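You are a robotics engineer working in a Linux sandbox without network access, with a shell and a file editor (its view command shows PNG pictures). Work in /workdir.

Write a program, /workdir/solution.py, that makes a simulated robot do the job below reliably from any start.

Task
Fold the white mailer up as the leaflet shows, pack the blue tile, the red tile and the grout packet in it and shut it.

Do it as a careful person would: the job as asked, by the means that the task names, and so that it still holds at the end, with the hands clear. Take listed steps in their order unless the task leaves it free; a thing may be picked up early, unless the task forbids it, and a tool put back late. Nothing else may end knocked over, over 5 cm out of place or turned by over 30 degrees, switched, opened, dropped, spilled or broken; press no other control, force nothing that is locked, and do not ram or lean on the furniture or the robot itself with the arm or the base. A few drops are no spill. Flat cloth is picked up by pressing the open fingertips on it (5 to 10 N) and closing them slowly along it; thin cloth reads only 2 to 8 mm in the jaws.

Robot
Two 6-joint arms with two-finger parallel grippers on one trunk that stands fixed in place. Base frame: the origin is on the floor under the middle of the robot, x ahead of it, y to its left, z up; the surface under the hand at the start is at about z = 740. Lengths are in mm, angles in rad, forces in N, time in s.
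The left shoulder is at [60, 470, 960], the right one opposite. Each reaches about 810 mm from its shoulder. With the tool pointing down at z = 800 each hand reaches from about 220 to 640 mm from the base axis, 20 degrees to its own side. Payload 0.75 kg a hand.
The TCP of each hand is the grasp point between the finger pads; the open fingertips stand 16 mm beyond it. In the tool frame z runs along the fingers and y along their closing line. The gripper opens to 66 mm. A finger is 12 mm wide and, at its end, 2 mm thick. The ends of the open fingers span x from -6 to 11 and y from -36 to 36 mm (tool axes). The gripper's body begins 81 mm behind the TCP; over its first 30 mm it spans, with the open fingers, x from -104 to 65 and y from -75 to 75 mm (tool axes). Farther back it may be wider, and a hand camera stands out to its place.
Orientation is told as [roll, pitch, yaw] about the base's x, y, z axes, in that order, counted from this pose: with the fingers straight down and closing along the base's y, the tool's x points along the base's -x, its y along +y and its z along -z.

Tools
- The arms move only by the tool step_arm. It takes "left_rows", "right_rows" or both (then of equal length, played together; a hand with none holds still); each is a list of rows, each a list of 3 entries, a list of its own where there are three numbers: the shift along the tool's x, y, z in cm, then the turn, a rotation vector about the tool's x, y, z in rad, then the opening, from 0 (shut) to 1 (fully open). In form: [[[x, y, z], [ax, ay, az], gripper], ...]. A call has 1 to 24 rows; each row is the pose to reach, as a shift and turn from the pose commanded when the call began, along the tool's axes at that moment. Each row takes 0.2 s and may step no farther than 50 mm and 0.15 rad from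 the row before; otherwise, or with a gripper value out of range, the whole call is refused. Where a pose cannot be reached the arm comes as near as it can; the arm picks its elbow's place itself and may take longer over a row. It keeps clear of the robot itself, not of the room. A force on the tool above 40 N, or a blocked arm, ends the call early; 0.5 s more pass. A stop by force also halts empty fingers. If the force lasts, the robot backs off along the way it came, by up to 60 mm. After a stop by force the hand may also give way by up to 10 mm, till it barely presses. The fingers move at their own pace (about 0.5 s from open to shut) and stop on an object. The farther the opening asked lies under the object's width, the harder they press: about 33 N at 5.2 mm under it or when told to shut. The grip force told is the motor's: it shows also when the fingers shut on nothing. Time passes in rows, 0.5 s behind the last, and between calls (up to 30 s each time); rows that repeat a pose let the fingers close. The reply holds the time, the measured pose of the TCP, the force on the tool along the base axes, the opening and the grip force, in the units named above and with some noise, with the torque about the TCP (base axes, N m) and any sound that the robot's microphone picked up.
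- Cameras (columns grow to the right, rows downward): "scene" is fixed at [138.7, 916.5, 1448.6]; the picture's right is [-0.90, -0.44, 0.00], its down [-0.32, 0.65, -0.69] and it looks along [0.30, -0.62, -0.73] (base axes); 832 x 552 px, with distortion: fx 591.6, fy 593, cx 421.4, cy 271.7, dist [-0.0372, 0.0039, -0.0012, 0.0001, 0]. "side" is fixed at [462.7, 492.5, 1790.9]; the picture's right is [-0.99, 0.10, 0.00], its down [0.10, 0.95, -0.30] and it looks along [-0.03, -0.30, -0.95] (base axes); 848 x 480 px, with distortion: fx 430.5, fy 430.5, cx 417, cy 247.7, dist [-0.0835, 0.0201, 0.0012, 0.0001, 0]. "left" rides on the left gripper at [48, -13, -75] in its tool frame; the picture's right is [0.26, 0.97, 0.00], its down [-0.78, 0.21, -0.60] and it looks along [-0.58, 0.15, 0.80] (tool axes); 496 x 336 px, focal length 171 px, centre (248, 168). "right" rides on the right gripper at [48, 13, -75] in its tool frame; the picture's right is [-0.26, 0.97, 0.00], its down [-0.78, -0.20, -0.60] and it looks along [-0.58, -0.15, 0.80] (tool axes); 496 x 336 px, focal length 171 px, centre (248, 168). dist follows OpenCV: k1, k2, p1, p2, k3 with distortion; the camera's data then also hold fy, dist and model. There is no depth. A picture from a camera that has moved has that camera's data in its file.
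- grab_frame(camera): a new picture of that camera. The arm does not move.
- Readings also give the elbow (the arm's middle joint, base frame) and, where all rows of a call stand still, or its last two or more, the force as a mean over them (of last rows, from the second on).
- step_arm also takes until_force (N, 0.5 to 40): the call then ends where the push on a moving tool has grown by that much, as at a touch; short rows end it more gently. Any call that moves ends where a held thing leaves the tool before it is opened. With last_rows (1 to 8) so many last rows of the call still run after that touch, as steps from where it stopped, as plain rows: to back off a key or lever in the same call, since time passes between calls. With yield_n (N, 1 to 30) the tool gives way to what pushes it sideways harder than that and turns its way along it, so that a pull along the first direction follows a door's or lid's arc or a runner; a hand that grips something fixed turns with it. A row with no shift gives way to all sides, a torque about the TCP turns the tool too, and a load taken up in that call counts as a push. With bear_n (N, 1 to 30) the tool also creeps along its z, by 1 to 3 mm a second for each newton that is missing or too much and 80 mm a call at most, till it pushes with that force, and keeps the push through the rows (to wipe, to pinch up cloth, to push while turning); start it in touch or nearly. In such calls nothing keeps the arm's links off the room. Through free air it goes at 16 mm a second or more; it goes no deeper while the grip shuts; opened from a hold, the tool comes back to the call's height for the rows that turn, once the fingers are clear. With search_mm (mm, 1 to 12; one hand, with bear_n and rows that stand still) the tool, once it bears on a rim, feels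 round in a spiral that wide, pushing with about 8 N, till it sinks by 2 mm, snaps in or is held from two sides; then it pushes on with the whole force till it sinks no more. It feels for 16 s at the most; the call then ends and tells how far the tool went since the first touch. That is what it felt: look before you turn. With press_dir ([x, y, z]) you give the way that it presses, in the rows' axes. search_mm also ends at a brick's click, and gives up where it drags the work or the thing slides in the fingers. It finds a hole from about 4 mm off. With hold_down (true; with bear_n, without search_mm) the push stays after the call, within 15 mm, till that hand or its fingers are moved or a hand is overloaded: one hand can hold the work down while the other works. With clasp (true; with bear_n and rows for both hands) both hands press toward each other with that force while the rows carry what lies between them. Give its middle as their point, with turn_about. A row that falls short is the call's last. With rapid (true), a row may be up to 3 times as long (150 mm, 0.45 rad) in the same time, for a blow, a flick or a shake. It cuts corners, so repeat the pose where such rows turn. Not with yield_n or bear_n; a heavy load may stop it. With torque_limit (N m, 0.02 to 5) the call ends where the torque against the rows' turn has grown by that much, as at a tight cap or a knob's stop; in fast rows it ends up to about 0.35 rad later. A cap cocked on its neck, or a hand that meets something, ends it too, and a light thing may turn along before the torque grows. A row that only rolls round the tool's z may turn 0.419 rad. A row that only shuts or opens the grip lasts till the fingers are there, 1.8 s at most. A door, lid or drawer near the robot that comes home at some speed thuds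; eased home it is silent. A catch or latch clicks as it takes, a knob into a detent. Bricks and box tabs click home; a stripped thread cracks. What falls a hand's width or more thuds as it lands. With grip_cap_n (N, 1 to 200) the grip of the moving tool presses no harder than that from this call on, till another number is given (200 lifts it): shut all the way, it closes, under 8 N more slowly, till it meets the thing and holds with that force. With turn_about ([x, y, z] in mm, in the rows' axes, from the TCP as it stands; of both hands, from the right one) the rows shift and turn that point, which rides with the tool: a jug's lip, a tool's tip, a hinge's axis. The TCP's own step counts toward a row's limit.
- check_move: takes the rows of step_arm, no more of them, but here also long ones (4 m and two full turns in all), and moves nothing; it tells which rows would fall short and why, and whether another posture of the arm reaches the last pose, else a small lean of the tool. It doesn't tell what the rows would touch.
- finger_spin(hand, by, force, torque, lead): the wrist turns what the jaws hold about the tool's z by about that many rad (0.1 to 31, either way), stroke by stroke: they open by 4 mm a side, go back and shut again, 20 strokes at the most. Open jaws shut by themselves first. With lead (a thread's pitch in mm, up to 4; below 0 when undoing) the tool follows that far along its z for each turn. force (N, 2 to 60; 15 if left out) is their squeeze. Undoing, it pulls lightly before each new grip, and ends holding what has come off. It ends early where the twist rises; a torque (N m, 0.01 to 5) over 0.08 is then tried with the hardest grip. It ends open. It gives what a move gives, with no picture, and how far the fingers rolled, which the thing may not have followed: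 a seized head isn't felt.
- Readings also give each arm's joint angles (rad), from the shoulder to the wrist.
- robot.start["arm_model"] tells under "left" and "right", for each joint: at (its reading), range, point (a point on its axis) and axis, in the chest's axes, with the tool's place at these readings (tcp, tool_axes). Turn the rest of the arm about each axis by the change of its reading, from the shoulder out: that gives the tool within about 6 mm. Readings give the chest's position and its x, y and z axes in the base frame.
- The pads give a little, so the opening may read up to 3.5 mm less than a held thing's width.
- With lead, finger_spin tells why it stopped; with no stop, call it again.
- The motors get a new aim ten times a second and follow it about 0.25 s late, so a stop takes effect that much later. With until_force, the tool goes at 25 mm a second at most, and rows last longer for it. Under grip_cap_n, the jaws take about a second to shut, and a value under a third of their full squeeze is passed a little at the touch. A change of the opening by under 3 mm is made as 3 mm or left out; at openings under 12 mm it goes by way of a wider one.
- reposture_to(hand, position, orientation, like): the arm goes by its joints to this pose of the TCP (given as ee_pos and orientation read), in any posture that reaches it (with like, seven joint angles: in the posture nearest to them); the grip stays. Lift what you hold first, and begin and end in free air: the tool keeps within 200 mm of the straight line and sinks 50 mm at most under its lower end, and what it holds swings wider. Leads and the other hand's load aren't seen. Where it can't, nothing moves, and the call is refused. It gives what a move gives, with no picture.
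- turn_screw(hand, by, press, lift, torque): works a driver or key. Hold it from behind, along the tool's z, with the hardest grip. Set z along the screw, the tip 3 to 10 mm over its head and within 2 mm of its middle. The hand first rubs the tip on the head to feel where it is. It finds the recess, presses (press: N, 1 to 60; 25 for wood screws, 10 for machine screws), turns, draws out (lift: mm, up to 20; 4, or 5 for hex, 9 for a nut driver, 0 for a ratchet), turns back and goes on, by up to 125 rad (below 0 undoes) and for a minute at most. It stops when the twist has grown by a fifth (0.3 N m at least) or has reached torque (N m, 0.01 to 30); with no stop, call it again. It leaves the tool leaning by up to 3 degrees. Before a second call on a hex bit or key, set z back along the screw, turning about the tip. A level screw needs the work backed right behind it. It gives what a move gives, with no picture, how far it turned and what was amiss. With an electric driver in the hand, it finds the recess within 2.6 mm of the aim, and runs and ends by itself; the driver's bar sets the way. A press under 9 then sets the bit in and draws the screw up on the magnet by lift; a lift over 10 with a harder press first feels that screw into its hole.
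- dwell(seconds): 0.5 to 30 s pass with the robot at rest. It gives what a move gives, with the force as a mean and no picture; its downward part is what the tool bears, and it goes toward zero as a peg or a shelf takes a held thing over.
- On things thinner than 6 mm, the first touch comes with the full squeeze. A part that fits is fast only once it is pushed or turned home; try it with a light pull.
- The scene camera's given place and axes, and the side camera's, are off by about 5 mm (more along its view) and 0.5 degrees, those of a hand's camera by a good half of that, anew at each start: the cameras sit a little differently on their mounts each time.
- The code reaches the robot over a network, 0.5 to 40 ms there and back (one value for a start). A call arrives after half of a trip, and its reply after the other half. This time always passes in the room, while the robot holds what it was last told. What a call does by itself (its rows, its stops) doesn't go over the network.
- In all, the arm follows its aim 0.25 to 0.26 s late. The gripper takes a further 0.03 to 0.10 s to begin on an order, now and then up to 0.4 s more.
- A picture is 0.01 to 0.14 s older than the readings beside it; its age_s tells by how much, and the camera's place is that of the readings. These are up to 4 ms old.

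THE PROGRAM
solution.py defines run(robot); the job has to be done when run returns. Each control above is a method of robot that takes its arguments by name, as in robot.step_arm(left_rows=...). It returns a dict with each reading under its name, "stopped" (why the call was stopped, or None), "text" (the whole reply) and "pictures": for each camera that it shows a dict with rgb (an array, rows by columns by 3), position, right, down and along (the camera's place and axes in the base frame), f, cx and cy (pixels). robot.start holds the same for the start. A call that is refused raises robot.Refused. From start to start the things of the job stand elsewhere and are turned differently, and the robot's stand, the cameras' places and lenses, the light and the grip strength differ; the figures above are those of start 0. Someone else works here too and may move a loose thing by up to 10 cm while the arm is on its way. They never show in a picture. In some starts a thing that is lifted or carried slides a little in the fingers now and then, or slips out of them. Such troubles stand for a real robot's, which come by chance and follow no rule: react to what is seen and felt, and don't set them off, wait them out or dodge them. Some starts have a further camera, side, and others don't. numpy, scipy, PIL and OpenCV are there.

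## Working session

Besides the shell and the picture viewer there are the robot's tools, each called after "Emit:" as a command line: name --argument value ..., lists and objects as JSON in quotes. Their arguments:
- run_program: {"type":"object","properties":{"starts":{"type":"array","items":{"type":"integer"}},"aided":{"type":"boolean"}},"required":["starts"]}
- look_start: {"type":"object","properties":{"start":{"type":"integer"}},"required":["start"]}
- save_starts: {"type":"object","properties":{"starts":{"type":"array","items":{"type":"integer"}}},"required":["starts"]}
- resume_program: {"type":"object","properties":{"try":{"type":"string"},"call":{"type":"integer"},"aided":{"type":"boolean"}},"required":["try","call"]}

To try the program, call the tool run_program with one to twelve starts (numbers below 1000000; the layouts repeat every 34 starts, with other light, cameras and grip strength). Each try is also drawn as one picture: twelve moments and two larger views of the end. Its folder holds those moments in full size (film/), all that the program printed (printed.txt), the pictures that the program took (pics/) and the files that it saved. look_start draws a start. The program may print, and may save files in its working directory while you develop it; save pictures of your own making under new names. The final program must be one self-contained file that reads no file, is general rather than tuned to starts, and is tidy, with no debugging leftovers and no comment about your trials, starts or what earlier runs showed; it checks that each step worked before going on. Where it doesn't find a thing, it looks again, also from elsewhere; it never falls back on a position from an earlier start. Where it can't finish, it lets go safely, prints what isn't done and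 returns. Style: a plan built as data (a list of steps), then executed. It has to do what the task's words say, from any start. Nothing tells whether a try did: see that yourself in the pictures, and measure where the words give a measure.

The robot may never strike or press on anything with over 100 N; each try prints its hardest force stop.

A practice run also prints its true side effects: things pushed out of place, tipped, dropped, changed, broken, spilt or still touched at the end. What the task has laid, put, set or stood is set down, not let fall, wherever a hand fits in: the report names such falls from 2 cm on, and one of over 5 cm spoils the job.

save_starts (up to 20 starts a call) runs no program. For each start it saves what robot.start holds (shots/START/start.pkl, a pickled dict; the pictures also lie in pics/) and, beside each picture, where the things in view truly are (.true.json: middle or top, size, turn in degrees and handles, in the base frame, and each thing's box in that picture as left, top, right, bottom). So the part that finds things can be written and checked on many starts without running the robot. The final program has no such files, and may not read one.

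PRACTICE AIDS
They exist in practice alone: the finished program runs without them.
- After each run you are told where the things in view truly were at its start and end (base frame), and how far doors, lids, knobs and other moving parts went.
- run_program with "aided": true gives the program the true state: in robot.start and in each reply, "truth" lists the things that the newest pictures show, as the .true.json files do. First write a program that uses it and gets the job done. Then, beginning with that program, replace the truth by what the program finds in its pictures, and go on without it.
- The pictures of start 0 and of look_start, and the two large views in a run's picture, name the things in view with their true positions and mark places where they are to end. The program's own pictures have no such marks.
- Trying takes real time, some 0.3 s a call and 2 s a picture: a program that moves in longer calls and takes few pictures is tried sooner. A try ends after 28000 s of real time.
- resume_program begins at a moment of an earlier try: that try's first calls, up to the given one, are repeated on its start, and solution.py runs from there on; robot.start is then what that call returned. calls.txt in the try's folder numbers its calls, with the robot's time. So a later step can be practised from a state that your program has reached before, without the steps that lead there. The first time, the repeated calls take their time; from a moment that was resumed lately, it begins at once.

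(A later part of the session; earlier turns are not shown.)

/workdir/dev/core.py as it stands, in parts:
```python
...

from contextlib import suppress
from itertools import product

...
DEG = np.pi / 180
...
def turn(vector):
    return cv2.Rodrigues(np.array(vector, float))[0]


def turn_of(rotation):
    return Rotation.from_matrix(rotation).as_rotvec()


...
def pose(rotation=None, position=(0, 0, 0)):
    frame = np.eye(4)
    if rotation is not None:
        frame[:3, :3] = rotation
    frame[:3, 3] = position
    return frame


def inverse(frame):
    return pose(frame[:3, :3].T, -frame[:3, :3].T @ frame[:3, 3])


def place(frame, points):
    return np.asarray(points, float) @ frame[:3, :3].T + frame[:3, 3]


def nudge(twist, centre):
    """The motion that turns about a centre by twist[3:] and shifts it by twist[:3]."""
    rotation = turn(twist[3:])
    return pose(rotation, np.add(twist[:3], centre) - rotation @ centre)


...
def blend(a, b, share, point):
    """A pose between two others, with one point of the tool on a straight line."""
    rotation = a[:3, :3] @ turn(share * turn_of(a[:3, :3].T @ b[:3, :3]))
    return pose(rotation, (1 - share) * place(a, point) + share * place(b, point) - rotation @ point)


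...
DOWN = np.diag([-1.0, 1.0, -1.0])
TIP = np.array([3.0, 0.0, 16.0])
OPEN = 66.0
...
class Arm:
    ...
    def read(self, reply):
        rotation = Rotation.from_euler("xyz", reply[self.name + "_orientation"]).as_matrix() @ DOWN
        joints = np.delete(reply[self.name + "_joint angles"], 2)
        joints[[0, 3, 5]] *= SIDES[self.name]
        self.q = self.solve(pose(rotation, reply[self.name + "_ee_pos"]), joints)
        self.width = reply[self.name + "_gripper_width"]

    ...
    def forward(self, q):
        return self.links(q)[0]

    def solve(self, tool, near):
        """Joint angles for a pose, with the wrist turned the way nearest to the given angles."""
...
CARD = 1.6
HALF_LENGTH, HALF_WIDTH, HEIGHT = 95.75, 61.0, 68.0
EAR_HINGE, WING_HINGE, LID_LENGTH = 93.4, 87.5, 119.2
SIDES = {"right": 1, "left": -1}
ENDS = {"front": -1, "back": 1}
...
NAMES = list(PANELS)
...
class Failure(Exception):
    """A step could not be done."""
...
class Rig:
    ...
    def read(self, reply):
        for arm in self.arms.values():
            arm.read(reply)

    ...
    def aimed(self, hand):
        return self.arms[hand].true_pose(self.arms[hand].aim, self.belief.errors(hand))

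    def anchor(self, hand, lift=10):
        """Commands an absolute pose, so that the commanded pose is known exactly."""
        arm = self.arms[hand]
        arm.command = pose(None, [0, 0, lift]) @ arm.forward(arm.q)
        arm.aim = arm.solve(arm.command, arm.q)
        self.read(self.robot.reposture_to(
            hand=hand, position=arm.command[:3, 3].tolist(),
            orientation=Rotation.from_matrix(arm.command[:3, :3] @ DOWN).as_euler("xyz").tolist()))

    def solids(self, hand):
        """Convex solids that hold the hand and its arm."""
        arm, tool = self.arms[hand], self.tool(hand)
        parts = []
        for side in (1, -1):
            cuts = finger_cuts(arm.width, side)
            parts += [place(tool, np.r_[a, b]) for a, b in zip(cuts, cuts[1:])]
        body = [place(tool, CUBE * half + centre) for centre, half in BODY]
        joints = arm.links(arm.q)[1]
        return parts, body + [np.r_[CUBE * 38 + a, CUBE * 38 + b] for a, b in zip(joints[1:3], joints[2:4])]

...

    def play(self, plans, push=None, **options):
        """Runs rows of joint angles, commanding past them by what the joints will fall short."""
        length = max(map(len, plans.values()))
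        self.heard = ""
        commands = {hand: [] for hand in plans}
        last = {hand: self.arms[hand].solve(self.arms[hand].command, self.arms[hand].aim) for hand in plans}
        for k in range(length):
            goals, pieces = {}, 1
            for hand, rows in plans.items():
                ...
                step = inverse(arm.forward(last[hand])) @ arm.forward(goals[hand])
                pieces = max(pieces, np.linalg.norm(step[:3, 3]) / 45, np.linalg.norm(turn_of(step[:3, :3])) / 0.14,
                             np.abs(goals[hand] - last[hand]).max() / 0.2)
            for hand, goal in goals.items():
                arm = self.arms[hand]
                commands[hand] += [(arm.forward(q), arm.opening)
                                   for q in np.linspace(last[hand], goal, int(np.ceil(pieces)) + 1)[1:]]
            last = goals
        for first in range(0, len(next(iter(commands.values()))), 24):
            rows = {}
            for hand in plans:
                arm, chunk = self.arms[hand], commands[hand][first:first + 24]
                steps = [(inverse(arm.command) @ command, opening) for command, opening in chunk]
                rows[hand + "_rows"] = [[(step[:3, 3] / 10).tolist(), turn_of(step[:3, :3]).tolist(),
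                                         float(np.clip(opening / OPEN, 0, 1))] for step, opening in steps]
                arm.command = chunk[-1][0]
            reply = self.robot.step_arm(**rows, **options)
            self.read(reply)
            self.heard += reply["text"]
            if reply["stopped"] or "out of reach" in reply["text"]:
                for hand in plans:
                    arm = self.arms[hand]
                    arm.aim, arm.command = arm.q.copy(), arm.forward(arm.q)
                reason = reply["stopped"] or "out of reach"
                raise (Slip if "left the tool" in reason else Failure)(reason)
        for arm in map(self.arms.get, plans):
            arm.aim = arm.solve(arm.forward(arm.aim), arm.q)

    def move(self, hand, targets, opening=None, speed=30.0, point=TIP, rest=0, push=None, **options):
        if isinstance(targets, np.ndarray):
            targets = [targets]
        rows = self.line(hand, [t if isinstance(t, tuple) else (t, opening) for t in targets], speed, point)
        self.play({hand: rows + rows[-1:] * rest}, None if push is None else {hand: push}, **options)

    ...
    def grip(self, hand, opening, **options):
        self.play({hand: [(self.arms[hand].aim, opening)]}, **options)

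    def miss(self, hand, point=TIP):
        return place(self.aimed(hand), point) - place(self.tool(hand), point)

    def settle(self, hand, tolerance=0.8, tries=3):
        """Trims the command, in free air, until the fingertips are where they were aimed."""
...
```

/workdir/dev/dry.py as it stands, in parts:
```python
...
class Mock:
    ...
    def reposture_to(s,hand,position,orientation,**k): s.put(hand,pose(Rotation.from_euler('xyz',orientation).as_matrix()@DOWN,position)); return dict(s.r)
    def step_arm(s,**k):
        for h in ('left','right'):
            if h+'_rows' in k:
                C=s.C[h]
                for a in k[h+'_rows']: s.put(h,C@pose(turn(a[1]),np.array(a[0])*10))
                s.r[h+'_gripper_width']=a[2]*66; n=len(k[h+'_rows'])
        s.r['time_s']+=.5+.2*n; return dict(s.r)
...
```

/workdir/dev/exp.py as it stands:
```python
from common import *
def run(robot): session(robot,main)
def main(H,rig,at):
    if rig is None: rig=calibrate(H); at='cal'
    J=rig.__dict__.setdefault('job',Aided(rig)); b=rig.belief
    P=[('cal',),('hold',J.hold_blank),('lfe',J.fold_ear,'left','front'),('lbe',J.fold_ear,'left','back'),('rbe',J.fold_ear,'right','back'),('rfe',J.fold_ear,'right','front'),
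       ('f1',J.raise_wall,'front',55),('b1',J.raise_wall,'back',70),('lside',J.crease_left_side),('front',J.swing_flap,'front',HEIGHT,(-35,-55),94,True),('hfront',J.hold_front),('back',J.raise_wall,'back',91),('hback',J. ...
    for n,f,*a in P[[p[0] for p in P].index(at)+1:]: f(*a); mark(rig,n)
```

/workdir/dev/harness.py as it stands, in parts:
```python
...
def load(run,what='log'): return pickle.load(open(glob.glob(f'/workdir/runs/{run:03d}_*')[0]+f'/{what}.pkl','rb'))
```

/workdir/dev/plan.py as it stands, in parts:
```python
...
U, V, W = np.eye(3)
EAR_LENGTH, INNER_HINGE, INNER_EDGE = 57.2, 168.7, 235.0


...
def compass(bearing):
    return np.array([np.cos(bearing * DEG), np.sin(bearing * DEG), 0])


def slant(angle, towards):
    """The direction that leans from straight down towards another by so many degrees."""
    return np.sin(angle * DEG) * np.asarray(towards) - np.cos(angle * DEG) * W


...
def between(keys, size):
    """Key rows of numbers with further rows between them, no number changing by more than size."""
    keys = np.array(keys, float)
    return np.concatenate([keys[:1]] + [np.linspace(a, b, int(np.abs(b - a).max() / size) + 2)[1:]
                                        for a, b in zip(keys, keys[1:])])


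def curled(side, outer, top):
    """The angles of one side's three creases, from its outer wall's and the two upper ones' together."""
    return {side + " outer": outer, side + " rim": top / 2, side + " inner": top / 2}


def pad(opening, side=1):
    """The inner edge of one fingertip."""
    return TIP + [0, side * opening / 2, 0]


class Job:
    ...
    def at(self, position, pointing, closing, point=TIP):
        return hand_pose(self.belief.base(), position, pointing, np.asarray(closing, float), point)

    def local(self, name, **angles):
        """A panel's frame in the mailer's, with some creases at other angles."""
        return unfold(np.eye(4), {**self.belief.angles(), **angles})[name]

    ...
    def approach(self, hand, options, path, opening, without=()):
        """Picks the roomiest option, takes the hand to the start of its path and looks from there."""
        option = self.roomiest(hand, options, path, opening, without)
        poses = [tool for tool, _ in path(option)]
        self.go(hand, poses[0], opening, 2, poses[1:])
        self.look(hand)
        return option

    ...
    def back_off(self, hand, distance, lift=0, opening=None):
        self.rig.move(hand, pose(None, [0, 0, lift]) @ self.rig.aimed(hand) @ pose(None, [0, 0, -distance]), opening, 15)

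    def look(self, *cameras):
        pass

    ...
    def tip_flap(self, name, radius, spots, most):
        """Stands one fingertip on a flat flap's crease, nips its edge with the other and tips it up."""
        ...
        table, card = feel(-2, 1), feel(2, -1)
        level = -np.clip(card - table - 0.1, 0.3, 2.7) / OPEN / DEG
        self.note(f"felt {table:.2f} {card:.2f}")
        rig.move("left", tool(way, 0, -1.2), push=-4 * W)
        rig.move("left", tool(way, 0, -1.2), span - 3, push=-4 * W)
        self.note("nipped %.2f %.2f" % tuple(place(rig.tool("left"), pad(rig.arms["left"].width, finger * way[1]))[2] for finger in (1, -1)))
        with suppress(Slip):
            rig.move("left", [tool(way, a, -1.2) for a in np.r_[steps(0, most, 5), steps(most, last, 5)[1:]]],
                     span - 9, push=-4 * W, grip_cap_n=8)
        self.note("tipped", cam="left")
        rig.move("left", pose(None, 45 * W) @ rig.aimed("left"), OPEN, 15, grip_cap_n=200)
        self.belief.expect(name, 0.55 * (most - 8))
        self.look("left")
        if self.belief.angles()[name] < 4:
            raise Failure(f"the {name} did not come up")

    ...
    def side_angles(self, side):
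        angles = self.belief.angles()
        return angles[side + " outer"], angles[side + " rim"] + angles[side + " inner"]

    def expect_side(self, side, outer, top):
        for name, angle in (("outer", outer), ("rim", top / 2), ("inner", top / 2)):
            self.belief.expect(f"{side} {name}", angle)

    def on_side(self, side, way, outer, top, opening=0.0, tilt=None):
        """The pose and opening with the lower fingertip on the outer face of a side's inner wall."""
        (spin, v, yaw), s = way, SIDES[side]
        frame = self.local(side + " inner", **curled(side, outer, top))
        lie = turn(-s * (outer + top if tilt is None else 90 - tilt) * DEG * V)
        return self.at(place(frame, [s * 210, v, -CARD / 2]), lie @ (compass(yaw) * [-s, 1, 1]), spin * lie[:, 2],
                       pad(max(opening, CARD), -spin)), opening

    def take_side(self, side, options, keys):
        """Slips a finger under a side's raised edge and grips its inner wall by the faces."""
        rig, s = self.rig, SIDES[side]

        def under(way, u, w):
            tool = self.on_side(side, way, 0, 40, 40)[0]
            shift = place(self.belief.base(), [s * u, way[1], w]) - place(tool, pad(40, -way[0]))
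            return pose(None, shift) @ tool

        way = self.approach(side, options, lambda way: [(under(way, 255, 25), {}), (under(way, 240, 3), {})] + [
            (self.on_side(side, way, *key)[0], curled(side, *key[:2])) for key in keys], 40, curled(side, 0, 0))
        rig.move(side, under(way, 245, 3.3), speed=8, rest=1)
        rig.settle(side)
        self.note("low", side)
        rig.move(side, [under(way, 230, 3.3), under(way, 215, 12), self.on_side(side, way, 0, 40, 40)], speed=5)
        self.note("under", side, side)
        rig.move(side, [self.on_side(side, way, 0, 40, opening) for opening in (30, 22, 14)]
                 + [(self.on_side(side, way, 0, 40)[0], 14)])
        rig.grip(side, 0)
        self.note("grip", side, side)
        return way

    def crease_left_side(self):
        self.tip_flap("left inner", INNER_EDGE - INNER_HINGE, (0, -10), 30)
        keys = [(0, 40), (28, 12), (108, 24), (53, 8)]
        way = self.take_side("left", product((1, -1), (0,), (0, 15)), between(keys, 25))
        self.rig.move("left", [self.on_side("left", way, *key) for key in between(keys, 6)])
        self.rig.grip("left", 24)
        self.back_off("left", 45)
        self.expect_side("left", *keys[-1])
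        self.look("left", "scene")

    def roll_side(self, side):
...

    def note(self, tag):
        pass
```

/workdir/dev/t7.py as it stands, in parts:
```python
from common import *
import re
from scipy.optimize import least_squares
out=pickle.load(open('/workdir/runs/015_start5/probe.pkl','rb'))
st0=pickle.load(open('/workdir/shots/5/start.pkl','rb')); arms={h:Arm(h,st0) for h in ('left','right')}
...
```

View /workdir/view/sheet.png

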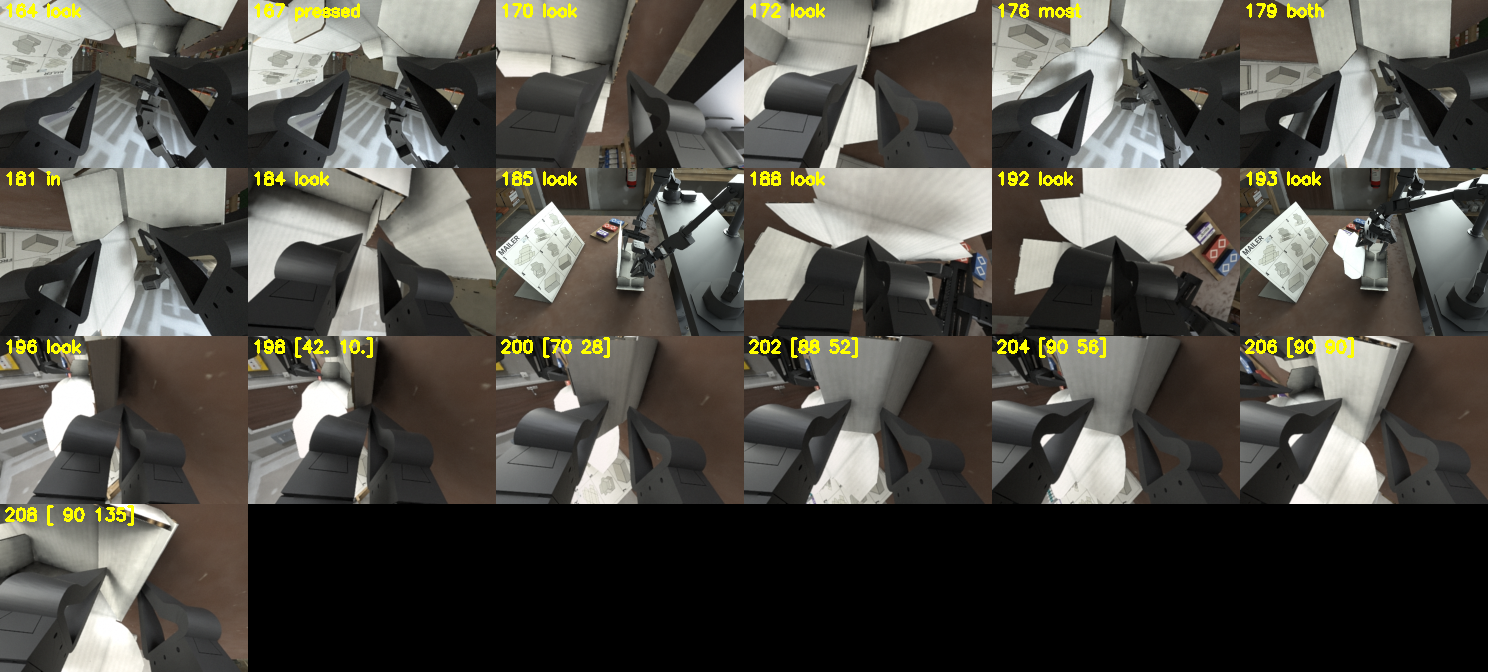

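```bash
cd /workdir/dev; python3 - <<'E'
s=open('core.py').read()
a=s.index('        for first in range(0, len(next(iter(commands.values()))), 24):'); b=s.index('        for arm in map(self.arms.get, plans):')
s=s[:a]+'''        while any(commands.values()):
            self.send(commands, carrying, options)
'''+s[b:]
s=s.replace('def play(self, plans, push=None, **options):','def play(self, plans, push=None, carrying=False, **options):')
s=s.replace('''    def move(self, hand, targets,''','''    def send(self, commands, carrying, options):
        """Makes one call of the commands that are left, and strikes off those that were done."""
        rows, done = {}, 24
        for hand, queue in commands.items():
            arm = self.arms[hand]
            steps = [(inverse(arm.command) @ command, opening) for command, opening in queue[:done]]
            rows[hand + "_rows"] = [[(step[:3, 3] / 10).tolist(), turn_of(step[:3, :3]).tolist(),
                                     float(np.clip(opening / OPEN, 0, 1))] for step, opening in steps]
        reply = self.robot.step_arm(**rows, **options)
        self.read(reply)
        self.heard += reply["text"]
        reason = reply["stopped"] or ("out of reach" if "out of reach" in reply["text"] else "")
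        slipped = re.search(r"row (\\d+).*left the tool", reason)
        for hand, queue in commands.items():
            arm = self.arms[hand]
            arm.command = arm.forward(arm.q) if reason else queue[:done][-1][0]
            if slipped and not carrying:
                del queue[:int(slipped[1]) - 1]
                queue[:0] = [(blend(arm.command, queue[0][0], share, TIP), queue[0][1]) for share in (0.33, 0.67)]
            elif reason:
                arm.aim = arm.q.copy()
            else:
                del queue[:done]
        if reason and (carrying or not slipped):
            raise (Slip if slipped else Failure)(reason)

    def move(self, hand, targets,''')
s=s.replace("from contextlib import suppress\n","import re\nfrom contextlib import suppress\n")
open('core.py','w').write(s)
s=open('plan.py').read()
s=s.replace("span - 9, push=-4 * W, grip_cap_n=8)","span - 9, push=-4 * W, grip_cap_n=8, carrying=True)")
open('plan.py','w').write(s)
E
python3 dry.py 5 42 lid | cut -c1-170; grep -h "left the tool" ../runs/*/log.txt | sort | uniq -c
```

```text
call 193
dry ok t=386
      1   > 209 stopped in row 7 (left hand): the held thing left the tool; the commanded pose is now the measured one
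      1   > 46 stopped in row 3 (left hand): the held thing left the tool; the commanded pose is now the measured one
      1   > 58 stopped in row 4 (left hand): the held thing left the tool; the commanded pose is now the measured one
      1   File " play:724 < move:730 < lift_flap:160 < raise_wall:168 < main:7 Failure('a move was stopped: stopped in row 4 (left hand): the held thing left the tool; the commanded pose is now the measured one')
      1   File " play:744 < move:752 < roll_side:345 < main:8 Slip('stopped in row 7 (left hand): the held thing left the tool; the commanded pose is now the measured one')
      1 core.Failure: a move was stopped: stopped in row 3 (left hand): the held thing left the tool; the commanded pose is now the measured one
```

```bash
cd /workdir/dev; python3 - <<'E'
s=open('plan.py').read()
s=s.replace('''    def note(self, tag):''','''    def leave_ears(self):
        self.back_off("right", 10, 25)
        self.back_off("right", 60, 25)
        self.look("right", "left", "scene")

    def note(self, tag):''')
open('plan.py','w').write(s)
s=open('exp.py').read()
s=s.replace("('lroll',J.roll_side,'left')]","('lroll',J.roll_side,'left'),('free',J.leave_ears)]")
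open('exp.py','w').write(s)
E
python3 dry.py 5 42 lid | cut -c1-170
```

```text
call 193
dry ok t=389
```

Emit:
resume_program --try "042_start5" --call 193 --aided true

```text
start 5: the program ran to its end; ended at 393 s after 29 calls; force stops 0; side effects: none; picture: runs/043_start5/film.png
truly, at the start (base frame, mm): white mailer middle [388.0, 224.0, 741.0], turned -92.0 degrees; blue tile middle [483.0, -228.0, 757.0], turned -29.0 degrees; white mailer inside top [392.0, 223.0, 742.0], turned -92.0 degrees; red tile middle [528.0, -156.0, 757.0], turned -29.0 degrees; grout packet middle [572.0, -84.0, 758.0], turned -34.0 degrees; sample board middle [528.0, -156.0, 744.0], turned -31.0 degrees; white mailer right inner wall middle [380.0, 22.0, 741.0], turned to 0.0 degrees (shut 90.0, open 0.0); white mailer right front ear middle [290.0, 106.0, 741.0], turned to -0.0 degrees (shut 90.0, open 0.0); white mailer front wall middle [293.0, 227.0, 741.0], turned to 0.0 degrees (shut 90.0, open 0.0); white mailer right outer wall middle [383.0, 94.0, 741.0], turned to 0.0 degrees (shut 90.0, open 0.0); white mailer right wall top middle [381.0, 57.0, 741.0], turned to 0.0 degrees (shut 90.0, open 0.0); white mailer right back ear middle [477.0, 99.0, 741.0], turned to 0.0 degrees (shut 90.0, open 0.0); white mailer back wall middle [483.0, 220.0, 741.0], turned to -0.0 degrees (shut 90.0, open 0.0); white mailer left front ear middle [299.0, 348.0, 741.0], turned to -0.0 degrees (shut 90.0, open 0.0); white mailer left outer wall middle [392.0, 353.0, 741.0], turned to -0.0 degrees (shut 90.0, open 0.0); white mailer left wall top middle [394.0, 390.0, 741.0], turned to 0.0 degrees (shut 90.0, open 0.0)
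truly, at the end (base frame, mm): white mailer middle [391.0, 225.0, 741.0], turned -93.0 degrees; blue tile middle [483.0, -228.0, 757.0], turned -29.0 degrees; white mailer inside top [395.0, 224.0, 742.0], turned -93.0 degrees; red tile middle [528.0, -156.0, 757.0], turned -29.0 degrees; grout packet middle [572.0, -84.0, 758.0], turned -34.0 degrees; white mailer left wall top middle [396.0, 318.0, 810.0], turned to 74.6 degrees (shut 90.0, open 0.0); white mailer left inner wall middle [396.0, 315.0, 777.0], turned to 104.6 degrees (shut 90.0, open 0.0); white mailer left outer wall middle [396.0, 320.0, 775.0], turned to 89.7 degrees (shut 90.0, open 0.0); white mailer left front ear middle [358.0, 320.0, 776.0], turned to 89.8 degrees (shut 90.0, open 0.0); white mailer left back ear middle [433.0, 316.0, 776.0], turned to 89.8 degrees (shut 90.0, open 0.0); white mailer left lid wing middle [511.0, 331.0, 850.0], turned to 0.1 degrees (shut 90.0, open 0.0); white mailer front wall middle [326.0, 228.0, 774.0], turned to 83.3 degrees (shut 90.0, open 0.0); white mailer back wall middle [455.0, 221.0, 775.0], turned to 83.3 degrees (shut 90.0, open 0.0); white mailer lid middle [504.0, 218.0, 849.0], turned to -41.3 degrees (shut 90.0, open 0.0); white mailer right lid wing middle [498.0, 105.0, 850.0], turned to 0.3 degrees (shut 90.0, open 0.0); white mailer right front ear middle [346.0, 126.0, 776.0], turned to 74.2 degrees (shut 90.0, open 0.0)
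truly, parts that move: white mailer right inner wall turns from 90 (shut) to 0 (open) degrees: 0 at the start, 0 to 1.6 on the way, 0.5 at the end; white mailer right front ear turns from 90 (shut) to 0 (open) degrees: -0 at the start, -0 to 97.9 on the way, 74.2 at the end; white mailer front wall turns from 90 (shut) to 0 (open) degrees: 0 at the start, 0 to 91.7 on the way, 83.3 at the end; white mailer right outer wall turns from 90 (shut) to 0 (open) degrees: 0 at the start, -3 to 0.9 on the way, 0.3 at the end; white mailer right wall top turns from 90 (shut) to 0 (open) degrees: 0 at the start, 0 to 1 on the way, 0.6 at the end; white mailer right back ear turns from 90 (shut) to 0 (open) degrees: 0 at the start, 0 to 109.1 on the way, 74.1 at the end; white mailer back wall turns from 90 (shut) to 0 (open) degrees: -0 at the start, -0 to 91.2 on the way, 83.3 at the end; white mailer left front ear turns from 90 (shut) to 0 (open) degrees: -0 at the start, -0 to 90 on the way, 89.8 at the end
```

```bash
cd /workdir; N=16 ./last 3 .9 -6: | cut -c1-190; cat dev/sheet.py
```

```text
13:56
193 resumed 042_start5 lid 0.5
193 chose 22 (-1, 0, 12)
196 look (135/179) | T 389 226 741 -93 t0 F=91 B=91 L=-43 rr=1 rfe=97 rbe=109 lo=42 lr=1 li=9
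198 [42. 10.] at [-180.2    0.3   75. ] miss [ 0.1  0.1 -0.4] g 0.0 F [-4  8 -6] | T 389 226 741 -93 t0 F=91 B=91 rr=1 rfe=97 rbe=109 lo=42 lr=1 li=9 lbe=88
200 [70 28] at [-125.6    2.1   96.6] miss [0.3 0.1 0.3] g 25.0 F [-3  9 -5] | T 389 226 741 -93 t0 B=91 rfe=98 rbe=109 lo=77 lr=1 li=9 lfe=89 lbe=89
202 [88 52] at [-84.5   2.8  85.9] miss [ 3.8  0.  -0.9] g 37.8 F [-3  2  5] | T 389 226 741 -93 t0 B=91 rfe=98 rbe=109 lo=90 lr=19 li=25 lfe=90 lbe=90
204 [90 56] at [-82.2   3.2  79.5] miss [ 2.2  0.4 -1.6] g 49.9 F [-1 -1  5] | T 389 226 741 -93 t0 B=91 rfe=98 rbe=109 lo=90 lr=27 li=26 lfe=90 lbe=90
206 [90 90] at [-77.2   1.5  62.7] miss [ 1.3  0.8 -0.4] g 49.9 F [-1 -1 -4] | T 389 226 741 -93 t0 B=91 rfe=98 rbe=109 lo=90 lr=62 li=27 lfe=90 lbe=90
208 [ 90 135] at [-77.6   0.6  37.9] miss [-0.6 -0.  -1.1] g 39.4 F [-2 -5  4] | T 389 226 741 -93 t0 F=91 B=91 rfe=98 rbe=109 lo=90 lr=102 li=30 lfe=90 lbe=90
  > 209 stopped in row 7 (left hand): the held thing left the tool; the commanded pose is now the measured one
211 [ 90 168] at [-87.1   4.3  22.1] miss [-1.3 -4.2 -3.9] g 18.7 F [-2 -4  0] | T 390 226 741 -93 t0 F=86 B=91 ro=1 rfe=74 rbe=74 lo=90 lr=100 li=64 lfe=90 lbe=90
213 squeezed at [-91.9   4.3  23.8] miss [-1.9 -4.3 -6.9] g 5.5 F [-1 -2  3] | T 390 224 741 -93 t0 F=83 B=83 rr=1 rfe=74 rbe=74 lo=90 lr=74 li=106 lfe=90 lbe=90
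217 look (451/504) | T 391 225 741 -93 t0 F=83 B=83 rr=1 rfe=74 rbe=74 lo=90 lr=75 li=105 lfe=90 lbe=90
217 MARK lroll t=390 real 45
222 look (622/722) | T 391 225 741 -93 t0 F=83 B=83 L=-41 rfe=74 lo=90 lr=75 li=105 lfe=90 lbe=90
222 MARK free t=393 real 48
import sys,glob,pickle,cv2,numpy as np
# sheet.py [run] [cols] [scale] [idx list]
run=sys.argv[1] if len(sys.argv)>1 and sys.argv[1]!='-' else sorted(glob.glob('/workdir/runs/*'))[-1]
if run.isdigit(): run=glob.glob(f'/workdir/runs/{int(run):03d}_*')[0]
cols=int(sys.argv[2]) if len(sys.argv)>2 else 4; sc=float(sys.argv[3]) if len(sys.argv)>3 else .8
L=pickle.load(open(run+'/log.pkl','rb'))
if len(sys.argv)>4: L=[L[i] for i in eval(sys.argv[4]) if i<len(L)]
ims=[]
for e in L:
    im=cv2.resize(e['pic']['rgb'][:,:,::-1],(int(496*sc),int(336*sc)),interpolation=cv2.INTER_AREA if sc<1 else cv2.INTER_CUBIC)
    cv2.putText(im,f"{e['n']} {e['tag']}",(4,16),0,.55,(0,255,255),2); ims.append(im)
ims+=[ims[0]*0]*(-len(ims)%cols)
cv2.imwrite('/workdir/view/sheet.png',np.vstack([np.hstack(ims[i:i+cols]) for i in range(0,len(ims),cols)]))Traceback (most recent call last):
  File "/workdir/dev/sheet.py", line 7, in <module>
    if len(sys.argv)>4: L=[L[i] for i in eval(sys.argv[4]) if i<len(L)]
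                                         ~~~~^^^^^^^^^^^^^
  File "<string>", line 1
    -6:
      ^
SyntaxError: invalid syntax
```

```bash
cd /workdir; ls runs/043_start5; grep -il "click" -r runs/043_start5 | head; tail -22 runs/043_start5/calls.txt | cut -c1-200; python3 dev/sheet.py - 3 .9 "range(6,12)"
```

```text
calls.txt
film
film.png
log.pkl
log.txt
marks.pkl
pics
printed.txt
solution.py
runs/043_start5/log.pkl
201 376.0 s step_arm
202 376.0 s grab_frame
203 377.4 s step_arm
204 377.4 s grab_frame
205 380.0 s step_arm
206 380.0 s grab_frame
207 382.4 s step_arm
208 382.4 s grab_frame
209 385.0 s step_arm
210 386.1 s step_arm
211 386.1 s grab_frame
212 387.3 s step_arm
213 387.3 s grab_frame
214 388.2 s step_arm
215 390.0 s step_arm
216 390.0 s grab_frame
217 390.0 s grab_frame
218 391.4 s step_arm
219 392.9 s step_arm
220 392.9 s grab_frame
221 393.0 s grab_frame
222 393.0 s grab_frame
```

View /workdir/view/sheet.png

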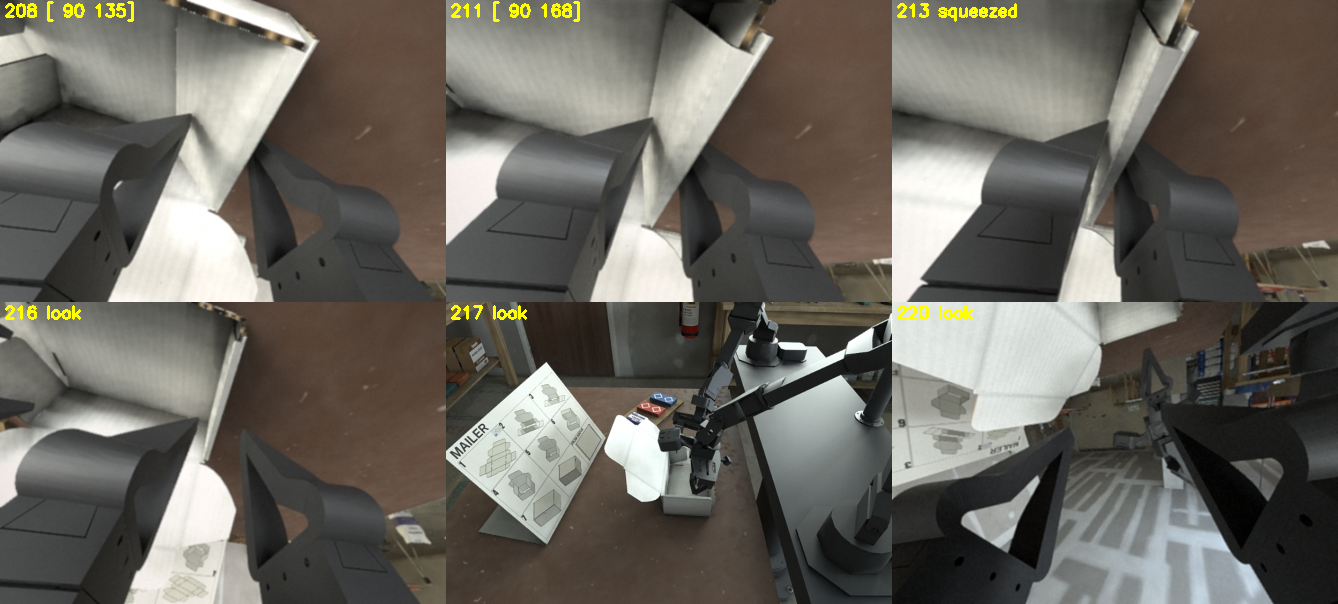

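```bash
cd /workdir/dev; python3 - <<'E'
from common import *
n,t,blob,th=load(43,'marks')['free']; rig=pickle.loads(blob)
print(rig.miss('right'),rig.miss('left'))
for k,v in th.items():
    if 'left inner' in k or k=='white mailer': print(v)
E
strings ../runs/043_start5/log.pkl | grep -i click | cut -c1-100
```

```text
[  1.7 -10.  -52.7] [-3.7  0.4 -6.8]
{'name': 'white mailer', 'centre': [391.0, 225.0, 741.0], 'size': [191.0, 122.0, 2.0], 'yaw': -93.0, 'tilt': 0, 'foot_top_z': [740.0, 742.0]}
{'name': 'white mailer left inner wall', 'centre': [396.0, 315.0, 777.0], 'handles': [[396.0, 315.0, 751.0]], 'moves': 'turns', 'axis': [1.0, -0.06, 0.0], 'pivot': [396.0, 316.0, 810.0], 'now': 104.6, 'shut_open': [90.0, 0.0]}bash: strings: command not found
```

```bash
cd /workdir/dev; python3 - <<'E'
s=open('core.py').read()
a=s.index('    def anchor('); b=s.index('    def solids(')
s=s[:a]+'''    def anchor(self, hand, command=None):
        """Commands an absolute pose (else one just above the present), so that the command is known exactly."""
        arm = self.arms[hand]
        if command is None:
            command = pose(None, [0, 0, 6]) @ arm.forward(arm.q)
            arm.aim = arm.solve(command, arm.q)
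        arm.command = command
        self.read(self.robot.reposture_to(
            hand=hand, position=command[:3, 3].tolist(), like=arm.reading,
            orientation=Rotation.from_matrix(command[:3, :3] @ DOWN).as_euler("xyz").tolist()))

'''+s[b:]
s=s.replace('''        joints = np.delete(reply[self.name + "_joint angles"], 2)
''','''        self.reading = [float(angle) for angle in reply[self.name + "_joint angles"]]
        joints = np.delete(self.reading, 2)
''')
a=s.index('        slipped = re.search('); b=s.index('    def move(self, hand, targets,')
s=s[:a]+'''        slipped = re.search(r"row (\\d+).*left the tool", reason)
        done = int(slipped[1]) if slipped else done
        for hand, queue in commands.items():
            self.arms[hand].command = queue[:done][-1][0]
            del queue[:done - bool(slipped)]
        if reason:
            harmless = slipped and not carrying
            for hand in sorted(self.arms, key=commands.__contains__):
                self.anchor(hand, self.arms[hand].command if harmless or hand not in commands else None)
            if not harmless:
                raise (Slip if slipped else Failure)(reason)

'''+s[b:]
open('core.py','w').write(s)

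s=open('plan.py').read()
a=s.index('    def on_side(')
s=s[:a]+'''    def on_side(self, side, way, outer, top, opening=0.0, tilt=None):
        """The pose and opening with the lower fingertip on the outer face of a side's inner wall."""
        (spin, u, v, yaw, _), s = way, SIDES[side]
        tilt = 90 - outer - top if tilt is None else tilt
        lie = turn(-s * (90 - tilt) * DEG * V)
        beneath = CARD / 2 + FINGER_END * max(np.sin((outer + top + tilt - 180) * DEG), 0)
        tip = place(self.local(side + " inner", **curled(side, outer, top)), [s * u, v, -beneath])
        return self.at(tip, lie @ (compass(yaw) * [-s, 1, 1]), spin * lie[:, 2], pad(max(opening, CARD), -spin)), opening

    def under_side(self, side, way, u, w, opening):
        """The pose with the lower fingertip at a place beside or under a side's edge."""
        tool = self.on_side(side, way, 0, 90 - way[-1])[0]
        return pose(None, place(self.belief.base(), [SIDES[side] * u, way[2], w]) - place(tool, pad(opening, -way[0]))) @ tool

    def reach_side(self, side, options, keys, opening):
        return self.approach(side, options, lambda way: [
            (self.under_side(side, way, *spot, opening), {}) for spot in ((255, 25), (240, 3))] + [
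            (self.on_side(side, way, *key)[0], curled(side, *key[:2])) for key in keys(way)], opening, curled(side, 0, 0))

    def grip_side(self, side, way, outer, opening):
        """With a finger under a side's edge, lifts it a little and grips its inner wall by the faces."""
        rig, top = self.rig, 90 - way[-1] - outer
        rig.move(side, [self.under_side(side, way, 215, 10, opening), self.on_side(side, way, outer, top, opening)], speed=8)
        self.note("under", side, side)
        rig.move(side, [self.on_side(side, way, outer, top, narrower) for narrower in steps(opening, 14, 10)]
                 + [(self.on_side(side, way, outer, top)[0], 14)])
        rig.grip(side, 0)
        self.note("grip", side, side)
        self.expect_side(side, outer, top)

    def crease_left_side(self):
        rig = self.rig
        self.tip_flap("left inner", INNER_EDGE - INNER_HINGE, (0, -10), 30)
        keys = [(12, 28), (28, 12), (108, 24), (53, 8)]
        way = self.reach_side("left", product((1, -1), (205,), (0,), (0, 15), (50,)), lambda _: between(keys, 25), 40)
        rig.move("left", self.under_side("left", way, 245, 3.3, 40), speed=8, rest=1)
        rig.settle("left")
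        rig.move("left", self.under_side("left", way, 230, 3.3, 40), speed=5)
        self.grip_side("left", way, keys[0][0], 40)
        rig.move("left", [self.on_side("left", way, *key) for key in between(keys, 6)])
        rig.grip("left", 24)
        self.back_off("left", 45)
        self.expect_side("left", *keys[-1])
        self.look("left", "scene")

    def astride(self, side, way, outer, top, tilt, spread=1.0, clear=0.0):
        """The pose and opening with one fingertip on a side's inner wall and the other behind its outer wall."""
        (spin, v, lean), s = way, SIDES[side]
        frame = self.local(side + " inner", **curled(side, outer, top))
        lie = max(outer + top, 114 - tilt) * DEG
        tip = place(frame, [s * INNER_EDGE, v, -CARD / 2 - clear]) - 22 * np.array([s * np.cos(lie), 0, np.sin(lie)])
        thick = FINGER_END * (outer + top < 180 - tilt)
        opening = spread * np.clip((HALF_LENGTH + CARD + 2 - s * tip[0]) / np.cos(tilt * DEG) - thick, 0, OPEN)
        return self.at(tip, turn(lean * DEG * U) @ slant(tilt, -s * U), spin * U,
                       pad(opening + 2 * thick, -s * spin)), opening

    def squeeze(self, side, way, keys):
        """Rolls a side's inner wall down and squeezes it against the outer one, till its tabs are home."""
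        rig = self.rig
        rig.move("left", [self.astride(side, way, *key) for key in between(keys, 10)])
        self.note("rolled", cam="left")
        rig.move("left", self.astride(side, way, 90, 180, 0)[0], 0, rest=2)
        self.note("squeezed", cam="left")
        self.expect_side(side, 90, 180)
        if not 3.5 < rig.arms["left"].width < 8:
            raise Failure(f"the {side} side is not rolled in")

    def roll_left_side(self):
        first = self.side_angles("left")
        keys = [(*first, 50), (70, 24, 46), (88, 50, 45), (90, 90, 27), (90, 135, 8), (90, 168, 3)]
        way = self.approach("left", product((1, -1), (0, -15), (0, 12, 24)), lambda way: [
            (self.astride("left", way, *keys[0], clear=20)[0], {})] + [
            (self.astride("left", way, *key)[0], curled("left", *key[:2])) for key in keys], 0, side_panels("left"))
        self.rig.move("left", [self.astride("left", way, *keys[0])], speed=10)
        self.squeeze("left", way, keys)

    def leave_ears(self):
        self.back_off("right", 10, 25)
        self.back_off("right", 60, 25)
        self.look("right", "left", "scene")

    def swing_keys(self, way):
        tilt = way[-1]
        return [(50, 40 - tilt, 0, tilt), (52, 10, OPEN, tilt), (70, 25, OPEN, tilt), (88, 50, OPEN, tilt),
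                (90, 66, 40, tilt), (90, 152 - tilt, 0, tilt)]

    def take_right_side(self):
        """Tips the box by its left wall, which the left hand holds, for the right hand to get under the right side."""
        rig = self.rig
        self.hold = way = self.reach_side("right", product((1, -1), (192,), (-28,), (0, 15), (50, 56, 62)),
                                          self.swing_keys, OPEN)
        level, base = rig.aimed("left"), self.belief.base()
        rig.move("left", nudge([0, 0, 0, *(-10 * DEG * base[:3, 1])], place(base, [-HALF_LENGTH, 0, 0])) @ level, speed=3)
        self.note("tilted", "left", "right")
        rig.move("right", [self.under_side("right", way, u, 5, OPEN) for u in (248, 224)], speed=8)
        rig.move("left", level, speed=3)
        self.grip_side("right", way, 12, OPEN)
        rig.grip("left", 30)
        self.back_off("left", 70)
        self.look("left", "scene")

    def raise_right_side(self):
        """Holds the right ears in with the left hand while the right one raises the outer wall past them."""
        rig = self.rig

        def tool(way, u, w):
            spin, tilt = way
            return self.at([u, 0, w], slant(tilt, U), spin * V)

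        outside = max(place(self.local(f"right {end} ear"), [EAR_HINGE + EAR_LENGTH, 0, 0])[0] for end in ENDS) + 22
        way = self.approach("left", product((1, -1), (10, 0)), lambda way: [
            (tool(way, outside, 90), {}), (tool(way, outside, 38), {}), (tool(way, 102, 38), curled("right", 50, 0))],
            36, [f"right {end} ear" for end in ENDS])
        rig.move("left", [tool(way, outside, 38), tool(way, 102, 38)], speed=12)
        self.note("ears", "left", "left")
        keys = [(12, 78 - self.hold[-1], 0, self.hold[-1]), self.swing_keys(self.hold)[0]]
        rig.move("right", [self.on_side("right", self.hold, *key) for key in between(keys, 6)])
        self.note("raised", "right", "left")
        self.expect_side("right", *keys[-1][:2])
        rig.move("left", [tool(way, 112, 45), tool(way, 112, 95)], speed=12)
        self.look("left", "right")

    def swing_right_side(self):
        """Pins the floor with the left hand while the right one swings the right side up and over."""
        rig = self.rig

        def tool(way, w):
            spin, lean = way
            return self.at([-20, 5, w], turn(lean * DEG * U) @ slant(22, U), spin * U)

        way = self.approach("left", product((-1, 1), (12, 0)), lambda way: [(tool(way, w), {}) for w in (50, 2)], 0, ["floor"])
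        rig.move("left", tool(way, 2), speed=12)
        rig.move("left", tool(way, 2), push=-5 * W)
        self.note("pinned", "left", "left")
        keys = self.swing_keys(self.hold)
        for a, b in zip(keys, keys[1:]):
            rig.move("right", [self.on_side("right", self.hold, *key) for key in between([a, b], 10)])
            self.note(str(b), "right", "left")
        self.expect_side("right", *keys[-1][:2])
        rig.move("left", tool(way, 60), speed=15)
        self.look("left", "right")

    def roll_right_side(self):
        rig, top = self.rig, self.swing_keys(self.hold)[-1][1]
        keys = [(90, top + 8, -36, 0), (90, top + 12, -12, 1), (90, 135, -3, 1), (90, 168, 0, 1)]
        way = self.approach("left", product((-1, 1), (18, 8), (12, 0, 24)), lambda way: [
            (self.astride("right", way, *keys[0], 28)[0], {})] + [
            (self.astride("right", way, *keys[0])[0], {})], 0, side_panels("right"))
        rig.move("left", [self.astride("right", way, *keys[0])], speed=8)
        self.note("taken", "left", "left")
        self.back_off("right", 110, 25)
        self.note("alone", "left", "left")
        self.squeeze("right", way, keys)
        rig.grip("left", 30)
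        self.back_off("left", 80)
        self.look("left", "scene")

    def note(self, tag):
        pass
'''
s=s.replace('''def pad(opening, side=1):''','''def side_panels(side):
    return [name for name in NAMES if side in name and "wing" not in name] + ["floor"]


def pad(opening, side=1):''').replace("EAR_LENGTH, INNER_HINGE, INNER_EDGE = 57.2, 168.7, 235.0","EAR_LENGTH, INNER_HINGE, INNER_EDGE = 57.2, 168.7, 235.0\nFINGER_END = 2.3")
open('plan.py','w').write(s)
s=open('exp.py').read()
s=s.replace("('lroll',J.roll_side,'left'),('free',J.leave_ears)]","('lroll',J.roll_left_side),('free',J.leave_ears),\n       ('rtake',J.take_right_side),('rraise',J.raise_right_side),('rswing',J.swing_right_side),('rroll',J.roll_right_side)]")
open('exp.py','w').write(s)
E
W=0 python3 dry.py 5 42 lid | grep -v "no post"| cut -c1-170;  grep -E "chose|MARK" /tmp/dry/log.txt
```

```text
call 193
(1, 0, 24) [58. 60. 60. 50. 31. 13.  7.] [-91. -60.  69.] [-32.   3. -49.]
(-1, 0, 12) [60. 60. 60. 38. 31. 30. 27.] [-91. -60.  69.] [ 53.  -2. -39.]
  File " squeeze:356 < roll_left_side:365 < main:9 Failure('the left side is not rolled in')

193 chose 27 (-1, 0, 12)
```

```bash
cd /workdir/dev; sed -i "s/s.r\[h+'_gripper_width'\]=a\[2\]\*66/s.r[h+'_gripper_width']=max(a[2]*66,5.5)/" dry.py; W=-10 python3 dry.py 5 42 lid | grep -v "no post"| cut -c1-170;  grep -E "chose|MARK" /tmp/dry/log.txt
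```

```text
call 193
(1, 0, 24) [58. 60. 60. 50. 31. 13.  7.] [-91. -60.  69.] [-32.   3. -49.]
(1, -15, 24) [58. 58. 60. 39. 19.  1. -5.] [-80. -60.  69.] [-20.  13. -41.]
(-1, 0, 0) [60. 60. 60. 19.  6.  5. -3.] [-105.  115.  129.] [-112.    9.  -88.]
(-1, 0, 12) [60. 60. 60. 38. 31. 30. 27.] [-91. -60.  69.] [ 53.  -2. -39.]
(1, 192, -28, 0, 50) [41. 19. 58. 60. 39. 22.  6. -0.] [ 90. -34.  44.] [  9. -34.  16.]
(1, 192, -28, 0, 56) [41. 19. 58. 60. 39. 21.  5. -0.] [ 90. -34.  44.] [  9. -36.  14.]
(1, 192, -28, 0, 62) [36. 14. 49. 60. 38. 20.  4.  0.] [ 90. -34.  44.] [  9. -38.  12.]
(1, 192, -28, 15, 50) [40. 18. 56. 60. 36. 21.  5. -0.] [ 90. -34.  44.] [  9. -34.  14.]
(1, 192, -28, 15, 56) [40. 18. 57. 60. 37. 19.  4. -1.] [ 90. -34.  44.] [  8. -36.  12.]
(1, 192, -28, 15, 62) [32. 10. 45. 60. 37. 19.  4.  0.] [ 90. -34.  44.] [  7. -38.  10.]
(-1, 192, -28, 0, 50) [41. 19. 55. 57. 39. 22.  6. -0.] [ 90. -34.  44.] [-3. 34. 16.]
(-1, 192, -28, 0, 56) [41. 19. 52. 56. 39. 21.  5. -1.] [ 90. -34.  44.] [-3. 36. 14.]
(-1, 192, -28, 0, 62) [36. 14. 49. 56. 38. 20.  4.  0.] [ 90. -34.  44.] [-3. 38. 12.]
(-1, 192, -28, 15, 50) [13. 14. 32. 34. 34. 21.  5. -1.] [ 90. -34.  44.] [-3. 34. 14.]
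(-1, 192, -28, 15, 56) [12. 13. 18. 36. 36. 17.  3. -2.] [ 90. -34.  44.] [-2. 36. 13.]
(-1, 192, -28, 15, 62) [12.  7. 16. 36. 36. 18.  2.  0.] [ 90. -34.  44.] [-1. 38. 10.]
  ! grip_side:315 right gap 5 body -3 jump 0.02 [ 0.9  0.7  1.8 -0.4 -0.6  1.6] [ 1.   0.8  1.9 -0.4 -0.5  1.6]
  ! grip_side:317 right gap 5 body -3 jump 0.00 [ 0.9  0.8  1.9 -0.4 -0.6  1.6] [ 0.9  0.8  1.9 -0.4 -0.6  1.6]
(1, 10) [43. 19. 15.] [121. -15.  31.] [-14. -15.  26.]
(1, 0) [43. 10. 14.] [237. -26. 149.] [-125.  -26.  -95.]
(-1, 10) [42. 19. 16.] [121. -15.  31.] [20. 15. 26.]
(-1, 0) [44. 19. 15.] [121. -15.  31.] [22. 15. 23.]
  ! raise_right_side:407 right gap 5 body -3 jump 0.02 [ 0.9  0.7  1.8 -0.4 -0.6  1.6] [ 1.   0.8  1.9 -0.4 -0.5  1.7]
(-1, 12) [28. -8.] [-70. -60.  69.] [ 52.  17. -76.]
(1, 12) [29. -3.] [-95. -45.  69.] [-32. -41. -82.]
(1, 0) [26. -3.] [-75.  64.  73.] [ 62. -24. -71.]
  File " roomiest:89 < approach:97 < swing_right_side:421 < main:9 Failure('the left hand has no room to work')

193 chose 27 (-1, 0, 12)
200 MARK lroll t=376 real 2
202 MARK free t=379 real 2
202 chose 0 (1, 192, -28, 15, 62)
214 MARK rtake t=395 real 10
214 chose 16 (-1, 10)
220 MARK rraise t=405 real 12
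220 chose 0 None
```

```bash
cd /workdir/dev; python3 - <<'E'
s=open('plan.py').read()
s=s.replace("opening, curled(side, 0, 0))","opening, side_panels(side))")
a=s.index('        """Pins the floor with the left hand'); b=s.index('        keys = self.swing_keys(self.hold)\n        for a, b')
s=s[:a]+'''        """Holds the box by its left wall while the right hand swings the right side up and over."""
        rig = self.rig

        def tool(way, w):
            spin, lean = way
            return self.at([-EAR_HINGE, 0, w], slant(lean, V), spin * U)

        way = self.approach("left", product((-1, 1), (12, 0)), lambda way: [(tool(way, w), {}) for w in (95, 40)], 30,
                            side_panels("left"))
        rig.move("left", tool(way, 40), speed=15)
        rig.grip("left", 0)
        self.note("pinned", "left", "left")
'''+s[b:]
s=s.replace('''        rig.move("left", tool(way, 60), speed=15)
        self.look("left", "right")

    def roll_right''','''        rig.grip("left", 30)
        self.back_off("left", 55)
        self.look("left", "right")

    def roll_right''')
open('plan.py','w').write(s)
E
W=-10 python3 dry.py 5 42 lid | grep -v "no post"| cut -c1-170 | tail -n +5;  grep -E "chose|MARK" /tmp/dry/log.txt
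```

```text
(-1, 0, 12) [60. 60. 60. 38. 31. 30. 27.] [-91. -60.  69.] [ 53.  -2. -39.]
(1, 192, -28, 0, 50) [41. 19. 60. 60. 45. 30. 24. 16.] [148. 101. 114.] [-126.  -18.  -73.]
(1, 192, -28, 0, 56) [41. 19. 58. 60. 45. 30. 23. 16.] [148. 101. 114.] [-126.  -11.  -73.]
(1, 192, -28, 0, 62) [36. 14. 49. 60. 44. 29. 23. 17.] [ 91. -60.  69.] [ 35.  95. 117.]
(1, 192, -28, 15, 50) [40. 18. 60. 60. 43. 27. 20. 21.] [ 91. -60.  69.] [ 52. 113.  77.]
(1, 192, -28, 15, 56) [40. 18. 57. 60. 43. 24. 18. 19.] [ 91. -60.  69.] [ 31. -42.  -1.]
(1, 192, -28, 15, 62) [32. 10. 45. 60. 43. 25. 18. 19.] [ 91. -60.  69.] [ 60.  95. 105.]
(-1, 192, -28, 0, 50) [41. 19. 55. 57. 44. 28. 20. 21.] [ 91. -60.  69.] [ -29. -113.   88.]
(-1, 192, -28, 0, 56) [41. 19. 52. 56. 44. 27. 19. 21.] [ 91. -60.  69.] [ -29. -105.  103.]
(-1, 192, -28, 0, 62) [36. 14. 49. 56. 44. 26. 19. 20.] [ 91. -60.  69.] [-29. -95. 117.]
(-1, 192, -28, 15, 50) [13. 14. 32. 34. 34. 23. 16. 16.] [ 91. -60.  69.] [ -53. -106.  102.]
(-1, 192, -28, 15, 56) [12. 13. 18. 36. 37. 21. 13. 15.] [ 91. -60.  69.] [-57. -95. 116.]
(-1, 192, -28, 15, 62) [12.  7. 16. 36. 38. 21. 13. 14.] [ 91. -60.  69.] [-54. -95. 105.]
(1, 10) [39. -1.  5.] [206. -23. 159.] [-114.  -23.  -86.]
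(-1, 10) [42. 19. 16.] [121. -15.  31.] [20. 15. 26.]
(-1, 0) [35. 19. 15.] [121. -15.  31.] [22. 15. 23.]
(-1, 12) [59. 31.] [-70. -60.  69.] [ 55. -23. -25.]
(-1, 18, 12) [28. 10.] [-30. 125. 140.] [-119.   33.  -78.]
(-1, 18, 0) [ 4. -8.] [-30. 125. 140.] [-104.   18.  -98.]
(-1, 18, 24) [34. 11.] [-18. -60.  69.] [ 69.  33. -58.]
(-1, 8, 12) [29. 17.] [ 63. -21.  81.] [ 27. -26.   0.]
(-1, 8, 0) [10. -1.] [-15. 125. 140.] [-114.    6.  -89.]
(-1, 8, 24) [27. 13.] [ 63. -21.  81.] [ 20. -28.  -3.]
(1, 18, 12) [35. 19.] [ 63. -21.  81.] [-31.  27.  -1.]
(1, 18, 0) [29. 13.] [-15.  95. 106.] [ 80. -26. -62.]
(1, 18, 24) [29. 16.] [ 63. -21.  81.] [-23.  31.  -7.]
(1, 8, 12) [27. 13.] [ 63. -21.  81.] [-21.  26.   0.]
(1, 8, 0) [29. 18.] [ 63. -21.  81.] [-26.  23.   5.]
(1, 8, 24) [25. 12.] [ 63. -21.  81.] [-14.  28.  -3.]
  ! squeeze:350 left gap -inf body 79 jump 6.04 [-0.8  0.4  1.7 -1.2  0.4 -3.1] [-0.5  0.6  2.1  0.2  0.7  2.9]
  File " play:717 < checked:34 < move:765 < squeeze:350 < roll_right_side:445 < main:9 Failure('the left arm cannot reach that far')

193 chose 27 (-1, 0, 12)
200 MARK lroll t=376 real 2
202 MARK free t=379 real 2
202 chose 19 (-1, 192, -28, 0, 50)
214 MARK rtake t=394 real 9
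214 chose 16 (-1, 10)
220 MARK rraise t=404 real 11
220 chose 31 (-1, 12)
236 MARK rswing t=420 real 11
236 chose 19 (1, 18, 12)
```

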